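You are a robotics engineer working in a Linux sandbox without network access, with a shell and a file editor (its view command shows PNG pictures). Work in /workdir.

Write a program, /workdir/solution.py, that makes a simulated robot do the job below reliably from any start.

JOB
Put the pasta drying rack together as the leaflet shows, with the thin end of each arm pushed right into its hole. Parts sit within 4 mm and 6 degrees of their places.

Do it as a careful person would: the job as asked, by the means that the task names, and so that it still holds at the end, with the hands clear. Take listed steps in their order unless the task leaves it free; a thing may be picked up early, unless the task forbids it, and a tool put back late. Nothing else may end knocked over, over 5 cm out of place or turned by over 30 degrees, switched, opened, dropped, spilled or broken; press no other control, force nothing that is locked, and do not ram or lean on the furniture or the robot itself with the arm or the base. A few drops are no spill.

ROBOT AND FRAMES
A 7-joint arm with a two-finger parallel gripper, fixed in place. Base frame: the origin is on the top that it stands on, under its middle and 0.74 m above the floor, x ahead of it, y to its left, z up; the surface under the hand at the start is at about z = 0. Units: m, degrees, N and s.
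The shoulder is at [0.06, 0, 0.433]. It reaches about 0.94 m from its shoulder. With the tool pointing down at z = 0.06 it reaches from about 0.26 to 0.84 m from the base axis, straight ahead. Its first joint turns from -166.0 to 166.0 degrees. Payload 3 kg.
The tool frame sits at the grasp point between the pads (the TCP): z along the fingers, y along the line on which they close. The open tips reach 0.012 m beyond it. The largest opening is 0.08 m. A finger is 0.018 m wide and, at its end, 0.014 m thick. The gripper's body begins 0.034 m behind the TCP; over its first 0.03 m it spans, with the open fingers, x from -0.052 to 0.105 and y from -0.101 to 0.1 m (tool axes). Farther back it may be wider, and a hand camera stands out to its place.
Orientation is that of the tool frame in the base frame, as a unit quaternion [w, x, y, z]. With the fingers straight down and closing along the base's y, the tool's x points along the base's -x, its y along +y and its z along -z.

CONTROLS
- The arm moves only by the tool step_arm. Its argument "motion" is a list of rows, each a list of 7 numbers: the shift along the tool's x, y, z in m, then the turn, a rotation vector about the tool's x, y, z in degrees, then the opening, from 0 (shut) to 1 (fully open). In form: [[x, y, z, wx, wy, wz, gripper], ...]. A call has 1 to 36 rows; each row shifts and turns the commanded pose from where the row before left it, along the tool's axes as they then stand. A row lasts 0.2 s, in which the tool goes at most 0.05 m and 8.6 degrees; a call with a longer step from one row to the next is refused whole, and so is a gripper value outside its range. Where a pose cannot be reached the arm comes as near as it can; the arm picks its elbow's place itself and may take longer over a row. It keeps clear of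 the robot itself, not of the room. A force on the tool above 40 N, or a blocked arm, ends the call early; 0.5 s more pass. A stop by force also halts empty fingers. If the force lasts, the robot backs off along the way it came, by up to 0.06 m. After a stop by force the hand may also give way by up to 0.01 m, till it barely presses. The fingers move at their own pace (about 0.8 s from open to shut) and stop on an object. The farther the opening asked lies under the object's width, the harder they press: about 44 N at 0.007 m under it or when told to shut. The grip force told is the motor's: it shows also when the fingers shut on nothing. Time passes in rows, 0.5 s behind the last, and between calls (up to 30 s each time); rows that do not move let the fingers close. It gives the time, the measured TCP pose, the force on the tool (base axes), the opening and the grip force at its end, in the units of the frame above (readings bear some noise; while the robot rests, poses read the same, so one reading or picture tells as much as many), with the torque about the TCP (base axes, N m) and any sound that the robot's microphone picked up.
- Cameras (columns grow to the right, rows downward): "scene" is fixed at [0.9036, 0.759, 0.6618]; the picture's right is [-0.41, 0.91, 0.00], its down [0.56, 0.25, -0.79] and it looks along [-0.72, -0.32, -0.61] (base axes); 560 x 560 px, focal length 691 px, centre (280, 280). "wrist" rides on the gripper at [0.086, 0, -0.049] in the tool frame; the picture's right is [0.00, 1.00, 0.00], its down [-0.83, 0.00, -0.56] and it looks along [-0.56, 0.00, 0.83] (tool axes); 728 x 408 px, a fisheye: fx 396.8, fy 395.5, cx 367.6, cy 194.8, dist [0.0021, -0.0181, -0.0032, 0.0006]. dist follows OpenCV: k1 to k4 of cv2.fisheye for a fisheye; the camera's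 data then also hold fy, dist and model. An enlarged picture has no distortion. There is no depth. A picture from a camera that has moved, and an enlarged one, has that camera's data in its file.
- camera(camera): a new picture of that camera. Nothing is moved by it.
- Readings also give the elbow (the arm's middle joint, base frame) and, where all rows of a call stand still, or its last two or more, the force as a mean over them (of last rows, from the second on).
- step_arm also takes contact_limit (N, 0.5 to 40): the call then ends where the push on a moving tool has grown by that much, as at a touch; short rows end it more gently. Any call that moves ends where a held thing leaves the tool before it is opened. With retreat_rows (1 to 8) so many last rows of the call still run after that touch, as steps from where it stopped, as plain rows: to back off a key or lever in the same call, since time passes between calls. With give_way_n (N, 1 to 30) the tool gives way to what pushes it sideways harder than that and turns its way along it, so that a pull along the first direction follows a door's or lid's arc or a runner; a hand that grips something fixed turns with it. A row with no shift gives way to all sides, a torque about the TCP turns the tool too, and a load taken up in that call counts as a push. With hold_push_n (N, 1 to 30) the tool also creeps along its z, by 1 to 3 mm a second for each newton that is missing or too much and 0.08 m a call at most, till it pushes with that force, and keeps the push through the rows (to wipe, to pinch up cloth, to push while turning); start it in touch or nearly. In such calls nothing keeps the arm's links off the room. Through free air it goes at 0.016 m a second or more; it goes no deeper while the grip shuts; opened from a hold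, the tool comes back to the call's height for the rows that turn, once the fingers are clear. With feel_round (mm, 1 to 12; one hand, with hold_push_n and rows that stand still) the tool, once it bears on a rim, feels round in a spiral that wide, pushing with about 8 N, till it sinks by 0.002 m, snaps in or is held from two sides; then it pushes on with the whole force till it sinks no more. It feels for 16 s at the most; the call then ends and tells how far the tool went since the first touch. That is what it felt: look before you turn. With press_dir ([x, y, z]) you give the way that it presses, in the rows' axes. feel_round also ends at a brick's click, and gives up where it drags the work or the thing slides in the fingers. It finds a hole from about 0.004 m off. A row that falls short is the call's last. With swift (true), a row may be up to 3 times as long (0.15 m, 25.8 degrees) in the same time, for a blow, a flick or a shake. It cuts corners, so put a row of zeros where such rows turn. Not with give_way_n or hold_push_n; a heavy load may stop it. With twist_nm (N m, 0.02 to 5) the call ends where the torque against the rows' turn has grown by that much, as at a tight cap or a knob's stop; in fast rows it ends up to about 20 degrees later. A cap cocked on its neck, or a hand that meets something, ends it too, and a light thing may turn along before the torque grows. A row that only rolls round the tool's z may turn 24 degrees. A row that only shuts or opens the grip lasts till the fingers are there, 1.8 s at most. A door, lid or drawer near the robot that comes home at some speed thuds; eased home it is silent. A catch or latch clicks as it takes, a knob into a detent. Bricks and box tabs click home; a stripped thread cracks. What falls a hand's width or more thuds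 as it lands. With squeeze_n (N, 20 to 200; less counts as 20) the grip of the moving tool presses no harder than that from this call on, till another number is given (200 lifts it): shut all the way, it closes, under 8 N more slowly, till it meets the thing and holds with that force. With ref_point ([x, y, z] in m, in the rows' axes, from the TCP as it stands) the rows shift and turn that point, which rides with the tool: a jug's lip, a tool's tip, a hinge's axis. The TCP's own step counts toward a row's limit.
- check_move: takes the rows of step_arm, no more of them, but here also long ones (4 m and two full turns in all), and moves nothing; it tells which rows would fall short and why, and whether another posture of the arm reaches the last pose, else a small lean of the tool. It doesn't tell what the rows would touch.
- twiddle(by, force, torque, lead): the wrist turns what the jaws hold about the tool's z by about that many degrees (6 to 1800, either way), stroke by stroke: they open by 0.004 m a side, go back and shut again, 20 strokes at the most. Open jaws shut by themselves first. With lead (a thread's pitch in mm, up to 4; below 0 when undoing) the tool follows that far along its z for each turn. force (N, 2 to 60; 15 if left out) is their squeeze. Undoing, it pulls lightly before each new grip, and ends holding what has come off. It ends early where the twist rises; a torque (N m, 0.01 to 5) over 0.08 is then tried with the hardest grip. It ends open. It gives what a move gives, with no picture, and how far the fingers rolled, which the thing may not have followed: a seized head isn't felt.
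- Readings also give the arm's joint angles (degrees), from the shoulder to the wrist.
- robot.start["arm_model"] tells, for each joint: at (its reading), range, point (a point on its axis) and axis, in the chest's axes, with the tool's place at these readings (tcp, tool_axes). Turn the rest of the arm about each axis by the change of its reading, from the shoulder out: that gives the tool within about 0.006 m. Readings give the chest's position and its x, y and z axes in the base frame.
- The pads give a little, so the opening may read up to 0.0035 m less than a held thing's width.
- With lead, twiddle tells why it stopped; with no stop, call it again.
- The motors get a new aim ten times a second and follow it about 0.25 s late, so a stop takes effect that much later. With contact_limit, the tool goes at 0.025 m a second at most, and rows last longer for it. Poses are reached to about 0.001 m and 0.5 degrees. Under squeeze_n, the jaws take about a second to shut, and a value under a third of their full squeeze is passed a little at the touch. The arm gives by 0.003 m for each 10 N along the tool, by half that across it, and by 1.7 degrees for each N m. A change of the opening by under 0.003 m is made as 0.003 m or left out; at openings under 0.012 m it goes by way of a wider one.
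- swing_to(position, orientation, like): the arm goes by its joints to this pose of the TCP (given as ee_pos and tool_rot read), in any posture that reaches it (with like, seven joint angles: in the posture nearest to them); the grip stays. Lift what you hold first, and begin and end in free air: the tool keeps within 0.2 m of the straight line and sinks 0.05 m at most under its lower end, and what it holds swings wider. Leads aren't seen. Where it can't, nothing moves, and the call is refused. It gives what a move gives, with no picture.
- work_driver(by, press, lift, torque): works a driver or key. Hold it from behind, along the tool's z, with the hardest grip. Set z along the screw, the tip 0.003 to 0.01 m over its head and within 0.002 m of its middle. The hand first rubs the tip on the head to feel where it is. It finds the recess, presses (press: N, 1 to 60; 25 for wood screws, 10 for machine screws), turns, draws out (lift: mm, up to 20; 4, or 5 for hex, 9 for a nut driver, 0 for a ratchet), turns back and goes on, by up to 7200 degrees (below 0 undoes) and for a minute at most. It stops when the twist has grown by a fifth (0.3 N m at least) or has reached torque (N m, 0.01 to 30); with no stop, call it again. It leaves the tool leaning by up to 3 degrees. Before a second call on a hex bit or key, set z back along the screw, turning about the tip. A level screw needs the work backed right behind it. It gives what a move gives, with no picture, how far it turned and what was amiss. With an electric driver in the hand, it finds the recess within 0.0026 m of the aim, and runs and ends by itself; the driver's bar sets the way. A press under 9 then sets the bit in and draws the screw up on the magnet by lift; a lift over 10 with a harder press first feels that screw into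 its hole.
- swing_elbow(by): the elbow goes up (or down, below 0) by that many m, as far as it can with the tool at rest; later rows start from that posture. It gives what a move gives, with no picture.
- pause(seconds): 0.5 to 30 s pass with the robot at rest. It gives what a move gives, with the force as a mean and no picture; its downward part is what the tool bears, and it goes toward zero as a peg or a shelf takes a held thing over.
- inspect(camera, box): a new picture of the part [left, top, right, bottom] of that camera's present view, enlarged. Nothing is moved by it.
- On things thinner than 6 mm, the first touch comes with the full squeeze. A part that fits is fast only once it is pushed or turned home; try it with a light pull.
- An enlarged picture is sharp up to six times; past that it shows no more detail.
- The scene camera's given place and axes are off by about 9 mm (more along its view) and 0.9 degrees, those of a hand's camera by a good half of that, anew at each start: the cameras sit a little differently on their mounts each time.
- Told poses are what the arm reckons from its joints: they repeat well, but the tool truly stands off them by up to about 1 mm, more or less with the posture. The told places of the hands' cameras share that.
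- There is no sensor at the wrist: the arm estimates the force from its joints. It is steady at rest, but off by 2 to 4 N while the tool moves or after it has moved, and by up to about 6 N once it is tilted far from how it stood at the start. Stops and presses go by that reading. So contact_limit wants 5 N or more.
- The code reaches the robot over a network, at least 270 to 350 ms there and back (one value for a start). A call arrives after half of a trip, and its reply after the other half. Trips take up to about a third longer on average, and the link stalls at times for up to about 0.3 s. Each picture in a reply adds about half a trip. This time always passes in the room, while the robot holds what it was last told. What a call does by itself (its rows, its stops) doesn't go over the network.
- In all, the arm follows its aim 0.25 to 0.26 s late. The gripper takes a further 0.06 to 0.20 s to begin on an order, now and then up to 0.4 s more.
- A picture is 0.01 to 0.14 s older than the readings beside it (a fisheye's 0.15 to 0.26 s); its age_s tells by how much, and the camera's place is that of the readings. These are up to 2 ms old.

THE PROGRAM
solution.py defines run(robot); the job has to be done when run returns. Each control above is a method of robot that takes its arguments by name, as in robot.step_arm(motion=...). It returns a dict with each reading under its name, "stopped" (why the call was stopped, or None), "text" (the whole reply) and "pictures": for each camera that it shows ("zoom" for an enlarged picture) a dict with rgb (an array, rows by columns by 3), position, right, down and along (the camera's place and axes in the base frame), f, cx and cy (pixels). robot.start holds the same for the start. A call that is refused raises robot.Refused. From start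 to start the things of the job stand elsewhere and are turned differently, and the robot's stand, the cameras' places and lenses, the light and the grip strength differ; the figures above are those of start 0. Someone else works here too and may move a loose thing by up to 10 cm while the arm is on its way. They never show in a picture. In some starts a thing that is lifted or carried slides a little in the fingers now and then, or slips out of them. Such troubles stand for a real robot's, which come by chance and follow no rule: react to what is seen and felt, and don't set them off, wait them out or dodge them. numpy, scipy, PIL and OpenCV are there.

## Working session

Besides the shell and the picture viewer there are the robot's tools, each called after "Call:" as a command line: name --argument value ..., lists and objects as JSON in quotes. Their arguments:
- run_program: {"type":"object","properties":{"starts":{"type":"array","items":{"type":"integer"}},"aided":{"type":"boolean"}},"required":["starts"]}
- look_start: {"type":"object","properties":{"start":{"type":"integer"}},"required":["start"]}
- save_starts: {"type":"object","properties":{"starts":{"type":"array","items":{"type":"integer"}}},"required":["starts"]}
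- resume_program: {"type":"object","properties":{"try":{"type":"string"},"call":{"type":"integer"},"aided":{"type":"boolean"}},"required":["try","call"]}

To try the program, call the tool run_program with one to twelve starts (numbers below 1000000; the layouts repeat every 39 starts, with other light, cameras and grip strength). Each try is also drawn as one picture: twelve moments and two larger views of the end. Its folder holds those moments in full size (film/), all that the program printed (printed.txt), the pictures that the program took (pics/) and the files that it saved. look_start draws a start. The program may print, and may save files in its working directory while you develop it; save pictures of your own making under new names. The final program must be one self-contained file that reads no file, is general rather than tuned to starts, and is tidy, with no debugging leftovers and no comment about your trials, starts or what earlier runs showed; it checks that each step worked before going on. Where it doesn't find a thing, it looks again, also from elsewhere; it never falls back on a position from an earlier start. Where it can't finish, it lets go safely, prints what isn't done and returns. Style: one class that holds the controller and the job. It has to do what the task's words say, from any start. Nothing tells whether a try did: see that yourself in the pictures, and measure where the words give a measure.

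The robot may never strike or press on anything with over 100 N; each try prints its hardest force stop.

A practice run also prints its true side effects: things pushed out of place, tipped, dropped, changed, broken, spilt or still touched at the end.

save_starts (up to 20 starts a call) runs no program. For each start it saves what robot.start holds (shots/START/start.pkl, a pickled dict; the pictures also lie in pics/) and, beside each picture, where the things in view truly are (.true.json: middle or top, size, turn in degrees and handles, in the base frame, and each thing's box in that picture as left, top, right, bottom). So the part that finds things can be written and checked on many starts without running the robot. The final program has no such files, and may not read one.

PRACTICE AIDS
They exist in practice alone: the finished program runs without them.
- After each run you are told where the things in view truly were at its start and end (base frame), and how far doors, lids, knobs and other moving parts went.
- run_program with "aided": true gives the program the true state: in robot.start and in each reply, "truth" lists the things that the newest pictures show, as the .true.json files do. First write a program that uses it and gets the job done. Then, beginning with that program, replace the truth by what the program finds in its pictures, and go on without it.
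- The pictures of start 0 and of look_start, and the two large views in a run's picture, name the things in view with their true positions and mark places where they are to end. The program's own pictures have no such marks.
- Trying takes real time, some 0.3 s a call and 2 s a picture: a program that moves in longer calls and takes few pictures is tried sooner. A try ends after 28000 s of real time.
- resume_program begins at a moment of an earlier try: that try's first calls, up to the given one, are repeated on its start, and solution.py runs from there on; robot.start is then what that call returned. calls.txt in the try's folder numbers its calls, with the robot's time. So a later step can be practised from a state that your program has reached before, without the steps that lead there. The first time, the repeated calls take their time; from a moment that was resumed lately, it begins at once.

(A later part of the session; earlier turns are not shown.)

```bash
cd /workdir && ls && wc -l src/*.py && cat tools/dry.py && cat dev/mk.sh && ls runs | tail -5
```

```text
bak
dev
out
pics
runs
shots
solution.py
src
start0
tools
  259 src/a_head.py
  284 src/b_motion.py
  167 src/c_vision.py
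  165 src/d_find.py
  184 src/e_stock.py
  210 src/f_hands.py
  364 src/g_job.py
 1633 total
# kinematic dry run of the arm stage with ideal seeing
exec(open('tools/off.py').read())
class Dry(RackBuilder):
    def swing(s,p):
        s.joints=p.copy(); s.tool=s.forward(p[None])[0][0]; s.aim=s.tool.copy(); return True
    def run_rows(s,poses,**o):
        for t in poses[1::2]+poses[-1:]:
            q,ok=s.solve(t[None],s.joints[None],4,0.02); s.joints=q[0]
        s.tool=s.forward(s.joints[None])[0][0]; s.aim=poses[-1].copy()
        if gap(s.tool,s.aim)[0]>0.003: s.out+=' SHORT'
        return True
    def set_opening(s,o,**k):
        s.opening=o; s.width=o if o else 0.009
    def picture(s): return None
    def measure_load(s,p): pass
    def look_closely(s,k,p,i): return p
    def take_stock(s): s.stale=False
    def check_rack(s): pass
    def zoom(s,*a): pass
    def follow_head(s,*a): pass
    def enter(s,hole,roll,rise):
        s.run_rows(sum([between(a,b,0.02,5) for a,b in itertools.pairwise([s.aim]+s.insertion(hole,roll,s.held[1]))],[])); return True
    def push_home(s,hole):
        s.let_go(s.aim@shift(-0.035*Z)); s.filled.add(hole); s.standing_out[hole]=0; s.out+='>%d'%hole
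    def take_hold(s,k,p,g,in_hole=False):
        r=super().take_hold(k,p,g)
        if r: s.out+=' (%d,%d)'%tuple(apply(inv(s.board),middle_of(k,p))[:2]*100)
        else: s.out+=' x'
        return r
    def set_aside(s):
        super().set_aside(); a=inv(s.board)@s.loose_arms[-1]; s.out+='~[%d,%d,%d]'%(*(middle_of('arm',a)[:2]*100).round(),round(heading(a[:3,2])))
    def give_up(s): s.out+=' GAVE UP'
    def advance(s):
        try: return super().advance()
        except RuntimeError as e:
            s.out+=' !'+str(e); s.bad+=1
            if s.bad>2: raise KeyError
            raise
def dry(n,jitter=0):
    b=Dry(Fake(n)); b.board,b.parts,b.loose_arms=truth(n); b.out=''; b.bad=0
    if jitter:
        r=np.random.default_rng(n+jitter); c=b.board[:3,3]; M=shift(c+np.r_[r.uniform(-0.03,0.03,2),0])@turn(Z,r.uniform(-4,4))@shift(-c)
        b.board=M@b.board; b.parts={k:M@v for k,v in b.parts.items()}; b.loose_arms=[M@a for a in b.loose_arms]
        b.parts['foot']=b.parts['foot']@shift(*r.uniform(-0.015,0.015,2),0)@turn(Z,r.uniform(-20,20))
    for kind in('post','head'): b.parts[kind]=b.home(kind); b.fixed.add(kind)
    side=np.arange(-50,51)*0.01; x,y=np.meshgrid(side,side); P=apply(b.board,np.dstack([x,y,0*x]))
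    b.bare=np.float32((y>-0.39)&(y<0.15)&((np.abs(x)>0.33)|(y<-0.15))&(np.abs(x)<0.42)&(np.linalg.norm(P,axis=2)>0.16))
    b.view(apply(b.home('head'),Z*HOLE_HEIGHT),0.2,0)
    return b
def play(b):
    import io
    with contextlib.redirect_stdout(io.StringIO()),contextlib.suppress(KeyError): b.build()
if __name__=='__main__' and sys.argv[0].endswith('dry.py'):
    for n in map(int,sys.argv[2:]):
        t=time.time(); b=dry(n,int(sys.argv[1])); play(b); print(n,len(b.filled),b.out,'%.0fs'%(time.time()-t),flush=True)
cd /workdir; cat src/*.py dev/x.py dev/$1.py > solution.py
038_start93
038_start94
038_start95
038_start96
038_start97
```

```bash
cd /workdir && cat src/a_head.py src/b_motion.py
```

```text
"""Puts the pasta drying rack together in the leaflet's order.

The post goes into the foot, the head onto the post, then come the four arms
that run square to the foot's sides and last the four diagonal ones.

Poses are 4 x 4 matrices in the base frame unless they are named otherwise.
Lengths are in m, joint angles in radians and all other angles in degrees.
"""
import functools
import itertools

import cv2
import numpy as np
from scipy.sparse.csgraph import dijkstra
from scipy.spatial.distance import cdist
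from scipy.spatial.transform import Rotation

X, Y, Z = np.eye(3)


def unit(v):
    return v / (np.linalg.norm(v, axis=-1, keepdims=True) + 1e-12)


def pose(rotation=np.eye(3), place=(0, 0, 0)):
    result = np.eye(4)
    result[:3, :3], result[:3, 3] = rotation, place
    return result


def shift(*place):
    return pose(place=np.hstack(place))


def turn(axis, degrees):
    return pose(cv2.Rodrigues(np.radians(degrees) * np.asarray(axis, float))[0])


def nudge(six):
    """The pose for a shift and a rotation vector in radians."""
    return pose(cv2.Rodrigues(np.asarray(six[3:], float))[0], six[:3])


def axes(place, x, z):
    """The pose at a place with that z axis, and its x axis as near to x as can be."""
    z = unit(z)
    y = unit(np.cross(z, x))
    return pose(np.column_stack([np.cross(y, z), y, z]), place)


def apply(frame, points):
    return np.asarray(points) @ frame[:3, :3].T + frame[:3, 3]


def heading(v):
    return np.degrees(np.arctan2(v[1], v[0]))


def gap(a, b):
    """Distance and angle between two poses."""
    angle = Rotation.from_matrix(a[:3, :3].T @ b[:3, :3]).magnitude()
    return np.linalg.norm(a[:3, 3] - b[:3, 3]), np.degrees(angle)


def between(a, b, step, degrees):
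    """Evenly spaced poses on the straight way from a to b, without a."""
    distance, angle = gap(a, b)
    count = int(max(1, np.ceil(distance / step - 1e-6), np.ceil(angle / degrees - 1e-6)))
    spin = Rotation.from_matrix(a[:3, :3].T @ b[:3, :3]).as_rotvec()
    return [pose(a[:3, :3] @ cv2.Rodrigues(spin * t)[0], a[:3, 3] + t * (b[:3, 3] - a[:3, 3]))
            for t in np.arange(1, count + 1) / count]


def ramp(value, none, full):
    return np.clip((value - none) / (full - none), 0, 1)


def prism(sides, *levels):
    """Corners of a convex body round z, from (distance of its faces, height) pairs."""
    a = 2 * np.pi * (np.arange(sides) + 0.5) / sides
    ring = np.column_stack([np.cos(a), np.sin(a), 0 * a]) / np.cos(np.pi / sides)
    return np.vstack([radius * ring + height * Z for radius, height in levels])


def block(half, radius, middle=(0, 0, 0)):
    """Corners of a box with rounded edges."""
    signs = np.array(list(itertools.product((-1, 1), repeat=3)))
    ways = unit(np.array([w for w in itertools.product(range(3), repeat=3) if max(w) == 2], float))
    return (signs[:, None] * (np.array(half) - radius + radius * ways)).reshape(-1, 3) + middle


def rim(x, y, width, weights):
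    """Four strips round a rectangle, for a pattern."""
    return [(strip, weights) for strip in ((-x, x, y, y + width), (-x, x, -y - width, -y),
                                           (x, x + width, -y, y), (-x - width, -x, -y, y))]


def balls(radius, first, last=None, count=1):
    """A row of spheres, as x, y, z, radius."""
    return [(*p, radius) for p in np.linspace(first, first if last is None else last, count)]


# The kit. The foot's and the head's frames lie in their undersides, the post's in
# its middle and an arm's in its thin tip; z runs along the post, and toward that tip.
KIT = {'foot': 1, 'post': 1, 'head': 1, 'arm': 8}
BOARD_HALF, BOARD_TOP = (0.33, 0.15), 0.012
TABLE_Y = -0.45, 0.26  # where across the board a part may come to lie
RAIL_TOP, RAILS_Y = 0.024, (-0.09, 0.0)
FOOT_HALF, FOOT_HEIGHT = 0.088, 0.034
POST_HALF, POST_REACH, TENON_HALF, TENON = 0.013, 0.114, 0.008, 0.024
HEAD_HALF, HEAD_HEIGHT, HOLE_HEIGHT, HOLE_SLOPE = 0.029, 0.047, 0.0368, 2.0
ARM_RADIUS, ARM_LENGTH, PIN_RADIUS, PIN = 0.005, 0.1695, 0.004, 0.0172

# Each part as convex pieces, for finding its outline in a picture.
SHAPES = {
    'board': [block((*BOARD_HALF, BOARD_TOP / 2), 0.002, Z * BOARD_TOP / 2)],
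    'foot': [block((FOOT_HALF, FOOT_HALF, FOOT_HEIGHT / 2), 0.003, Z * FOOT_HEIGHT / 2)],
    'post': [block((POST_HALF, POST_HALF, POST_REACH - TENON), 0.002),
             prism(4, (TENON_HALF - 0.0015, -POST_REACH), (TENON_HALF, 0.0015 - POST_REACH),
                   (TENON_HALF, POST_REACH - 0.0015), (TENON_HALF - 0.0015, POST_REACH))],
    'head': [prism(8, (HEAD_HALF - 0.0015, 0), (HEAD_HALF, 0.0015),
                   (HEAD_HALF, HEAD_HEIGHT - 0.0015), (HEAD_HALF - 0.0015, HEAD_HEIGHT))],
    'arm': [prism(24, (ARM_RADIUS - 0.001, -ARM_LENGTH), (ARM_RADIUS, 0.001 - ARM_LENGTH),
                  (ARM_RADIUS, -PIN)),
            prism(24, (PIN_RADIUS, -PIN), (PIN_RADIUS, -0.0012), (PIN_RADIUS - 0.0012, 0))],
}

# Flat faces within that outline whose rims show from near by.
FACES = {'head': [prism(8, (HEAD_HALF - 0.0015, HEAD_HEIGHT))]}

# Each part as boxes (frame, half sizes, padding) where it is in the way, and as spheres when held.
BOXES = {
    'foot': [(shift(Z * FOOT_HEIGHT / 2), (FOOT_HALF, FOOT_HALF, FOOT_HEIGHT / 2), 0)],
    'post': [(np.eye(4), (POST_HALF, POST_HALF, POST_REACH), 0)],
    'head': [(shift(Z * HEAD_HEIGHT / 2) @ turn(Z, 45 * k), (HEAD_HALF, 0.012, HEAD_HEIGHT / 2), 0)
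             for k in range(4)],
    'arm': [(shift(-Z * ARM_LENGTH / 2), (0, 0, ARM_LENGTH / 2 - 0.003), ARM_RADIUS)],
}
LOADS = {
    'post': balls(0.018, -0.1 * Z, 0.1 * Z, 11),
    'head': balls(0.034, 0.021 * Z, 0.026 * Z, 2),
    'arm': balls(0.006, -0.165 * Z, -0.005 * Z, 21),
    'hanging arm': [ball for angle in range(-100, 11, 10) for ball in balls(0.014, 0 * Z, turn(Y, angle)[:3, 2] / 6.5, 7)],
}
# What stands behind the board, in its frame. The cloth's boxes hold till it has been seen.
LEAFLET_BOX = shift(-0.27, 0.168, 0) @ turn(X, 56) @ shift(0, 0.16, -0.1), (0.3, 0.16, 0.1), 0
WALL_BOX = shift(0, 0.9, 0), (3, 0.5, 3), 0
CLOTH_BOXES = [(shift(0.15, 0.3, 0), (0.16, 0.1, 0.03), 0.02), (shift(0.15, 0.3, 0), (0.11, 0.04, 0.08), 0.035)]

# What each thing looks like from above: rectangles (x from, x to, y from, y to), each with
# what speaks for and against it there, as weights of table, board, pale and dark wood.
PALE, DARK = np.eye(4)[2:]
PATTERNS = {
    'board': [((-0.33, 0.33, -0.15, 0.15), (-1, 1, 0, 0)), ((-0.29, 0.29, -0.13, 0.04), (PALE + DARK) / 2)]
    + rim(0.335, 0.155, 0.035, (0.1, -0.1, 0, 0)),
    'foot': [((-0.085, 0.085, -0.085, 0.085), DARK)] + rim(0.092, 0.092, 0.012, -DARK / 4),
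    'post': [((-0.11, 0.11, -0.011, 0.011), PALE)] + rim(0.118, 0.018, 0.012, -PALE / 3),
    'head': [((-0.022, 0.022, -0.022, 0.022), DARK)] + rim(0.035, 0.035, 0.01, -DARK / 4),
    'arm': [((-0.082, 0.082, -0.003, 0.003), PALE)] + rim(0.087, 0.007, 0.005, -PALE / 4),
}
# The height at which each pattern is sought, the size of the cells and the angles to try.
SEARCHES = {'board': (0.012, 0.008, range(0, 360, 3)), 'foot': (0.046, 0.004, range(0, 90, 2)),
            'post': (0.03, 0.003, range(0, 180, 3)), 'head': (0.045, 0.003, range(0, 90, 30)),
            'arm': (0.025, 0.002, range(0, 180, 2))}
# How far a part that was seen lying may be off, along and about its own axes.
SPREADS = {'board': (0.01, 0.01, 0.0002, 0.02, 0.02, 2), 'foot': (0.01, 0.01, 0.0002, 0.02, 0.02, 3),
           'head': (0.006, 0.006, 0.0003, 0.1, 0.1, 6), 'post': (0.00005, 0.005, 0.005, 3, 0.02, 0.02),
           'arm': (0.00005, 0.005, 0.005, 3, 0.02, 0), 'aslant': (0.004, 0.005, 0.005, 3, 2, 0),
           'in hole': (0.001, 0.001, 0.001, 2, 2, 0)}

# The robot as spheres: the links by the joint that carries them, measured from the
# shoulder with the arm straight up, and the hand in the tool frame.
UPRIGHT = np.radians([0, 0, 0, 0, 0, 180, 0])
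LINKS = {
    2: balls(0.065, (0, 0, 0.12), (0, 0, 0.22), 3) + balls(0.06, (0.08, 0.055, 0.316)),
    3: balls(0.06, (0.08, -0.055, 0.316), (0.08, 0, 0.316), 2)
    + balls(0.06, (0.05, -0.03, 0.37), (0, 0, 0.43), 2),
    4: balls(0.058, (0, 0, 0.47), (0, 0.03, 0.53), 3) + balls(0.036, (0, 0.075, 0.56), (0, 0.092, 0.65), 4)
    + balls(0.053, (0, 0.08, 0.7), (0, 0.03, 0.7), 3),
    5: balls(0.053, (0, -0.005, 0.7), (0.088, 0, 0.7), 4) + balls(0.048, (0.088, 0, 0.738), (0.088, 0, 0.67), 3),
}
HAND = (balls(0.046, (0, 0, -0.155), (0, 0, -0.135), 2)
        + balls(0.028, (-0.018, -0.066, -0.133), (0.018, -0.066, -0.133), 2)
        + balls(0.014, (0, 0.06, -0.125), (0, 0.1, -0.12), 3)
        + balls(0.027, (0, -0.078, -0.092), (0, 0.078, -0.092), 6)
        + balls(0.025, (0, -0.08, -0.068), (0, 0.08, -0.068), 7)
        + balls(0.013, (-0.007, -0.089, -0.049), (-0.007, 0.089, -0.049), 12)
        + balls(0.013, (0.007, -0.089, -0.049), (0.007, 0.089, -0.049), 12)
        + balls(0.021, (-0.04, 0, -0.061), (-0.04, 0, -0.076), 2)
        + balls(0.013, (0.04, 0, -0.092), (0.075, 0, -0.078), 3) + balls(0.022, (0.097, 0, -0.067)))
FINGER = ([(x, y, z, 0.0045) for x in (-0.005, 0.005) for y in (0.004, 0.01) for z in (0.0075, 0, -0.007)]
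          + [(x, y, 0.011, 0.001) for x in (-0.008, 0.008) for y in (0.001, 0.013)]
          + balls(0.0105, (0, 0.012, -0.017), (0, 0.016, -0.029), 2))
FINGER_BOXES = [(0.007, 0.002, (0.0095, 0.007, 0.01)), (0.014, -0.022, (0.0105, 0.013, 0.016))]
# The first six joints of postures with the hand down and ahead, from which others are sought.
STANCES = [(0, 20, 0, 115, 0, 50), (30, 30, -30, 115, 20, 40), (-30, 30, 30, 115, -20, 40),
           (60, 40, -55, 115, 50, 30), (-60, 40, 55, 115, -50, 30), (45, 25, -10, 160, 60, 0), (-45, 25, 10, 160, -60, 0)]
FULL_OPENING = 0.08
SIGHT = 30  # from the tool's z to the middle of the view that the fingers leave free
MOUNT_SPREAD = (0.006, 0.006, 0.009, 0.6, 0.6, 0.6)

# For each part the opening with which it is approached and its width between the pads.
OPENINGS = {'post': 0.044, 'head': FULL_OPENING, 'arm': 0.022, 'hanging arm': 0.022}
WIDTHS = {'post': 2 * POST_HALF, 'head': 2 * HEAD_HALF, 'arm': 2 * ARM_RADIUS, 'hanging arm': 2 * PIN_RADIUS}
ROLLS = (0, 10, -10, 25, -25, 45, -45)  # of the hand about an arm that it puts in
ENTRY_SLOPE = 4.0  # a little steeper than the hole, which tips up as the post gives
SAG = 500  # degrees that a free arm hangs for each m that it stands out
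SEATED = 0.0015  # the widest gap between the head and the shoulder of an arm that is right in
STRAIGHT = 1.7  # how far an arm may point aside, in the play of its hole and of the post
HEAD_SEEN = 0.8  # how well the head's outline has to lie on edges
# Where a tenon is tried, one after another, round the place where its socket seems to be.
POKES = 0.0025 * np.array([(0, 0), (1, 0), (-1, 0), (0, 1), (0, -1), (2, 0), (-2, 0), (1, 1), (-1, -1), (1, -1), (-1, 1)])
WARMTH_WEIGHT = 800
RELAY_COST = 20
# Where the camera looks, one after another, for the parts: x and y on the board, the
# distance, and the way that the hand faces with the leeway in that.
OUTLOOKS = [(0, -0.01, 0.46, 90, 0), (-0.17, -0.04, 0.33, 0, 0), (0.17, -0.04, 0.33, 0, 0),
            (0, -0.2, 0.4, 90, 180), (-0.3, -0.2, 0.35, 90, 180), (0.3, -0.2, 0.35, 90, 180),
            (0.35, 0.05, 0.35, 90, 180), (-0.35, 0.05, 0.35, 90, 180), (0, 0.08, 0.4, 90, 180)]


def middle_of(kind, place):
    return apply(place, BOXES[kind][0][0][:3, 3])


def swivel(degrees):
    """How an arm moves, in its own frame, as it turns aside in its hole."""
    return shift(-Z * PIN / 2) @ turn(X, degrees) @ shift(Z * PIN / 2)


class RackBuilder:
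    """Drives the robot through the job."""

    def __init__(self, robot):
        self.robot = robot
        self.random = np.random.default_rng(0)
        self.held = None
        self.read(robot.start)
        self.aim = self.tool.copy()
        self.opening = FULL_OPENING
        self.model_arm(robot.start)
        self.lens = robot.start['pictures']['wrist']
        self.wrist = np.linalg.inv(self.tool) @ self.camera_pose(self.lens)
        self.mount = np.eye(4)
        self.board = None
        self.parts = {}
        self.loose_arms = []
        self.filled = set()
        self.fixed = set()
        self.bare = None
        self.not_seen = []
        self.failed_grips = []
        self.cloth = CLOTH_BOXES
        self.seating = {}
        self.straightened = 0
        self.source = self.way_out = None
        self.misfits = 0
        self.next_hole = None
        self.stale = True

    # ---- The arm's kinematics ----

    def model_arm(self, start):
        model, chest = start['arm_model'], np.array(start['chest position'])
        self.reference, self.limits = np.radians(model['at']), np.radians(model['range'])
        self.pivots, self.hinges = np.array(model['point']) + chest, unit(np.array(model['axis']))
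        self.twists = np.zeros((7, 4, 4))
        for twist, pivot, hinge in zip(self.twists, self.pivots, self.hinges):
            twist[:3, :3], twist[:3, 3] = np.cross(np.eye(3), hinge), np.cross(pivot, hinge)
        self.flange = axes(np.array(model['tcp']) + chest, *np.array(model['tool_axes'])[[0, 2]])
        upright = self.links(UPRIGHT[None])[0]
        self.link_balls = {
            joint: np.c_[apply(np.linalg.inv(upright[joint]), np.array(row)[:, :3] + self.pivots[1]),
                         np.array(row)[:, 3]]
            for joint, row in LINKS.items()}

    def links(self, postures):
        """How each link is moved from the reference posture."""
        angle = (postures - self.reference)[..., None, None]
        moves = np.eye(4) + np.sin(angle) * self.twists + (1 - np.cos(angle)) * (self.twists @ self.twists)
        for joint in range(1, 7):
            moves[:, joint] = moves[:, joint - 1] @ moves[:, joint]
        return moves

    def forward(self, postures):
        """The tool's poses and Jacobians."""
        moves = self.links(postures)
        tools = moves[:, 6] @ self.flange
        hinges = (moves[..., :3, :3] @ self.hinges[..., None])[..., 0]
        pivots = (moves[..., :3, :3] @ self.pivots[..., None])[..., 0] + moves[..., :3, 3]
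        columns = np.concatenate([np.cross(hinges, tools[:, None, :3, 3] - pivots), hinges], 2)
        return tools, columns.transpose(0, 2, 1)

    def solve(self, targets, postures, rounds, spare):
        """Moves postures to the targets by the least joint motion, as the robot does."""
        low, high = self.limits[:, 0] + spare, self.limits[:, 1] - spare
        for _ in range(rounds):
            tools, jacobian = self.forward(postures)
            spin = Rotation.from_matrix(targets[:, :3, :3] @ tools[:, :3, :3].transpose(0, 2, 1))
            error = np.c_[targets[:, :3, 3] - tools[:, :3, 3], spin.as_rotvec()]
            normal = jacobian @ jacobian.transpose(0, 2, 1) + 1e-4 * np.eye(6)
            step = (jacobian.transpose(0, 2, 1) @ np.linalg.solve(normal, error[..., None]))[..., 0]
            step /= np.maximum(1, np.abs(step).max(1, keepdims=True) / 0.4)
            postures = np.clip(postures + step, low, high)
        return postures, np.linalg.norm(error * [1, 1, 1, 0.1, 0.1, 0.1], axis=1) < 5e-4

    # ---- What is in the way ----

    @staticmethod
    def boxes(things, margin=0):
        """The boxes, as (frame, half sizes, padding), of things given as (kind, pose)."""
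        return [(place @ frame, half, padding + margin)
                for kind, place in things for frame, half, padding in BOXES[kind]]

    def things(self):
        """The parts whose places are known, as (kind, pose)."""
        arms = self.loose_arms + [self.seat(hole) for hole in self.filled]
        return list(self.parts.items()) + [('arm', arm) for arm in arms]

    def home(self, kind):
        """Where the post or the head belongs."""
        height = POST_REACH - TENON if kind == 'post' else 2 * (POST_REACH - TENON)
        return self.parts['foot'] @ shift(Z * (FOOT_HEIGHT + height))

    def seat(self, hole, slope=HOLE_SLOPE, out=0):
        """Where the arm of that hole belongs. The even holes lie square to the foot's sides."""
        mouth = self.parts['head'] @ turn(Z, 45 * hole) @ shift(HEAD_HALF, 0, HOLE_HEIGHT)
        return mouth @ turn(Y, -90 - slope) @ shift((PIN - out) * Z)

    def rails(self):
        """The boxes of the notched strips on which the arms are laid out."""
        return [(self.board @ shift(side * 0.2125, y, 0.0195), (0.086, 0.006, 0.0075), 0)
                for side in (-1, 1) for y in RAILS_Y]

    def obstacles(self):
        boxes = [(shift(0, 0, -0.5), (3, 3, 0.5), -0.001),
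                 (shift(-0.03, 0.04, 0.05), (0.185, 0.2, 0.05), 0),
                 (shift(-0.165, 0.15, 0.7), (0, 0, 0.7), 0.06)]
        if self.board is not None:
            near = [(np.eye(4), (*BOARD_HALF, BOARD_TOP), -0.001), LEAFLET_BOX, WALL_BOX, *self.cloth]
            boxes += [(self.board @ frame, half, padding) for frame, half, padding in near] + self.rails()
        return boxes + self.boxes(self.things())

    def clearance(self, postures, opening=None, loaded=True, boxes=None):
        """The least room round the robot and its load; the upper links count as a little thicker."""
        finger = np.array(FINGER) + [0, (self.opening if opening is None else opening) / 2, 0, 0]
        hand = np.vstack([np.array(HAND) + [0, 0, 0, 0.003], finger, finger * [1, -1, 1, 1]])
        if self.held and loaded:
            load = np.array(LOADS[self.held[0]])
            hand = np.vstack([hand, np.c_[apply(self.held[1], load[:, :3]), load[:, 3]]])
        rows = {joint: row + [0, 0, 0, 0.01] for joint, row in self.link_balls.items()}
        rows[6] = np.c_[apply(self.flange, hand[:, :3]), hand[:, 3]]
        moves = self.links(postures)
        centres = np.concatenate([moves[:, joint, :3, :3] @ row[:, :3].T + moves[:, joint, :3, 3:]
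                                  for joint, row in rows.items()], 2).astype(np.float32)
        radii = np.concatenate([row[:, 3] for row in rows.values()]).astype(np.float32)
        if boxes is not None:
            return self.room(centres, radii, boxes)
        far_end = len(rows[2]) + len(rows[3])
        trunk = centres[:, :, far_end:] - self.pivots[1][:, None]
        trunk[:, 2] = np.maximum(trunk[:, 2] - 0.1, 0)
        return np.minimum((np.linalg.norm(trunk, axis=1) - 0.13 - radii[far_end:]).min(1),
                          self.room(centres, radii, self.obstacles()))

    @staticmethod
    def room(centres, radii, boxes):
        """For each of several sets of spheres (centres as columns), the least distance to the boxes."""
        room = np.full(len(centres), np.inf)
        for frame, half, padding in boxes:
            back = np.linalg.inv(frame).astype(np.float32)
            out = np.abs(back[:3, :3] @ centres + back[:3, 3:]) - np.float32(half)[:, None]
            distance = np.sqrt((np.maximum(out, 0) ** 2).sum(1)) + np.minimum(out.max(1), 0)
            room = np.minimum(room, (distance - radii).min(1) - padding)
        return room

    # ---- Planning ----

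    def seeds(self, tool):
        """Postures to start from, with the elbow and the wrist to either side."""
        bearing = heading(tool[:3, 3] - 0.2 * tool[:3, 2])
        roll = (bearing + 180 - heading(np.cross(tool[:3, 1], -Z)) + 225) % 360 - 225
        guesses = [(bearing + first, *middle, last) for first, *middle in STANCES
                   for last in (roll, roll + 360 * (1 if roll < -45 else -1)) if -290 < last < 200]
        return np.clip(np.radians(guesses), *self.limits.T)

    @staticmethod
    def unfolded(postures):
        """Whether the wrist keeps the hand and its camera well off the forearm."""
        return (postures[:, 5] < 2.3) & ((postures[:, 5] > -0.15) | (postures[:, 6] > 0.3))

    def choose(self, strokes, costs, opening=None, least=0.001, loaded=1, more_seeds=()):
        """Ranks ways to run one of several strokes (equally long lists of tool poses).

        Returns (stroke's number, posture at its first pose, cost), best first. The load
        is minded on the first `loaded` poses only.
        """
        if not len(strokes):
            return []
        strokes = np.array(strokes)
        seeds = [[*self.seeds(stroke[0]), *more_seeds] for stroke in strokes]
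        which = np.repeat(np.arange(len(strokes)), [len(s) for s in seeds])
        postures, good = self.solve(strokes[which, 0], np.vstack(seeds), 25, 0.12)
        which, first = which[good], postures[good]
        postures, room, ease = first, np.full(len(first), np.inf), np.full(len(first), np.inf)
        for k in range(strokes.shape[1]):
            if not len(which):
                return []
            postures, good = self.solve(strokes[which, k], postures, 6, 0.07)
            here = self.clearance(postures, opening, k < loaded)
            room = np.minimum(room, here)
            stiffness = np.linalg.svd(self.forward(postures)[1], compute_uv=False)[:, -1]
            spare = np.minimum(postures - self.limits[:, 0], self.limits[:, 1] - postures).min(1)
            ease = np.minimum(ease, np.minimum(stiffness / 0.12, spare / 0.35))
            good &= (here > (max(least, 0.008) if k == 0 else least)) & (ease > 0.2) & self.unfolded(postures)
            which, first, postures, room, ease = (a[good] for a in (which, first, postures, room, ease))
        cost = (np.asarray(costs)[which] + 2 * (1 - np.minimum(room / 0.012, 1)) ** 2
                + 3 * (1 - np.minimum(ease, 1)) ** 2 + 0.08 * np.linalg.norm(first - self.joints, axis=1)
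                + 0.15 * first[:, 2] ** 2 + 0.05 * first[:, 4] ** 2)
        return [(which[k], first[k], cost[k]) for k in np.argsort(cost)]

    def detours(self, start, goal, count):
        """Random postures, mostly with the tool above the straight joint motion between two others."""
        share, size, scatter = self.random.uniform([-0.5, 0, 0], [1.5, 1, 1], (count, 3)).T[..., None]
        postures = start + np.clip(share, 0, 1) * (goal - start)
        targets = self.forward(postures)[0]
        targets[:, :3, 3] += size ** 0.7 * self.random.uniform([-0.15, -0.15, 0.1], [0.15, 0.15, 0.4], (count, 3))
        postures = self.solve(targets, postures, 6, 0.1)[0] + scatter ** 2 * self.random.normal(0, 0.3, (count, 7))
        return np.clip(postures, self.limits[:, 0] + 0.1, self.limits[:, 1] - 0.1)

    def route(self, goal):
        """Postures through which straight joint motions lead to the goal, or None."""
        ends = np.array([self.joints, goal])
        end_room = self.clearance(ends)
        end_places = self.forward(ends)[0][:, :3, 3]

        def is_free(a, b, wanted):
            postures = np.linspace(a, b, 2 + int(np.abs(a - b) @ [36, 36, 30, 24, 12, 12, 8]))
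            away = np.linalg.norm(self.forward(postures)[0][:, None, :3, 3] - end_places, axis=2)
            needed = np.minimum(wanted, (np.minimum(end_room, wanted) - 0.003 + 0.08 * away).min(1))
            return (self.clearance(postures[::6]) > needed[::6]).all() and (self.clearance(postures) > needed).all()

        for wanted, count in ((0.03, 100), (0.03, 200), (0.015, 300), (0.006, 400)):
            if is_free(*ends, wanted):
                return [goal]
            nodes = self.detours(*ends, count)
            nodes = np.vstack([ends, nodes[(self.clearance(nodes) > wanted) & self.unfolded(nodes)]])
            lengths = np.linalg.norm((nodes[:, None] - nodes) * [1, 1, 0.8, 0.8, 0.4, 0.4, 0.3], axis=2) + 0.25
            lengths = lengths ** 1.3
            checked = set()
            while len(checked) < 2 * count:
                before = dijkstra(lengths, indices=1, return_predecessors=True)[1]
                if before[0] < 0:
                    break
                path = [0]
                while path[-1] != 1:
                    path.append(before[path[-1]])
                for a, b in zip(path, path[1:]):
                    if (a, b) not in checked:
                        checked.add((a, b))
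                        if not is_free(nodes[a], nodes[b], wanted):
                            lengths[a, b] = lengths[b, a] = np.inf
                            suspects = [node for node in (a, b) if node > 1]
                            lengths[suspects] *= 1.3
                            lengths[:, suspects] *= 1.3
                            break
                else:
                    return list(nodes[path[1:]])
        return None

    # ---- Moving ----

    def read(self, reply):
        w, x, y, z = reply['tool_rot']
        self.tool = pose(Rotation.from_quat([x, y, z, w]).as_matrix(), reply['ee_pos'])
        self.joints = np.radians(reply['joint angles'])
        self.width = reply['grip_width']
        if self.held and self.width < WIDTHS[self.held[0]] - 0.006:
            kind, self.held, self.aim = self.held[0], None, self.tool.copy()
            raise RuntimeError(f'The {kind} slipped out of the fingers.')
        return reply

    def run_rows(self, poses, **options):
        """Commands the tool through the poses. Returns whether it got to the last one."""
        rows, before = [], self.aim
        for target in poses:
            step = np.linalg.inv(before) @ target
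            spin = Rotation.from_matrix(step[:3, :3]).as_rotvec(degrees=True)
            rows.append([*step[:3, 3].tolist(), *spin.tolist(), self.opening / FULL_OPENING])
            before = target
        for k in range(0, len(rows), 36):
            reply = self.read(self.robot.step_arm(motion=rows[k:k + 36], **options))
            if reply['stopped']:
                break
        distance, angle = gap(self.tool, before)
        arrived = not reply['stopped'] and distance < 0.008 and angle < 3
        self.aim = before if arrived else self.tool.copy()
        return arrived

    def glide(self, target, step=0.02, **options):
        return self.run_rows(between(self.aim, target, step, 4) + [target], **options)

    def touch(self, target):
        """Goes to a pose, slowly for the last bit, and stops where it meets something."""
        way = between(self.aim, target, 0.001, 1)
        return self.run_rows(way[3:-7:4] + way[-7:] + [target], contact_limit=8)

    def set_opening(self, opening, **options):
        self.opening = opening
        self.run_rows([self.aim] * 2, **options)

    def swing(self, posture):
        """Goes to a posture by the joints, in pieces that keep the tool near a straight line and turn it little."""
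        places = self.forward(np.linspace(self.joints, posture, 9))[0][:, :3, 3]
        bow = np.linalg.norm(places - np.linspace(places[0], places[-1], 9), axis=1).max()
        dip = places[[0, -1], 2].min() - places[:, 2].min()
        if bow > 0.08 or dip > 0.025 or np.abs(posture - self.joints).max() > 2.4:
            return self.swing((self.joints + posture) / 2) and self.swing(posture)
        target = self.forward(posture[None])[0][0]
        x, y, z, w = Rotation.from_matrix(target[:3, :3]).as_quat().tolist()
        try:
            reply = self.read(self.robot.swing_to(position=target[:3, 3].tolist(), orientation=[w, x, y, z],
                                                  like=np.degrees(posture).tolist()))
        except self.robot.Refused:
            return False
        arrived = not reply['stopped'] and gap(self.tool, target)[0] < 0.008
        self.aim = target if arrived else self.tool.copy()
        if reply['stopped']:
            raise RuntimeError('The arm was stopped on its way.')
        return arrived

    def go(self, strokes, costs, travel=None, **options):
        """Takes the tool to the start of the best stroke, with the fingers set to `travel` if given.

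        Returns that stroke's number, or None.
        """
        ranked = self.choose(strokes, costs, more_seeds=[self.joints], **options)
        if ranked and travel not in (None, self.opening):
            self.set_opening(travel)
        for number, posture, _ in ranked[:2] + ranked[2::max(1, len(ranked) // 4)]:
            path = self.route(posture)
            if path is not None and all(self.swing(step) for step in path):
                return number
        return None
```

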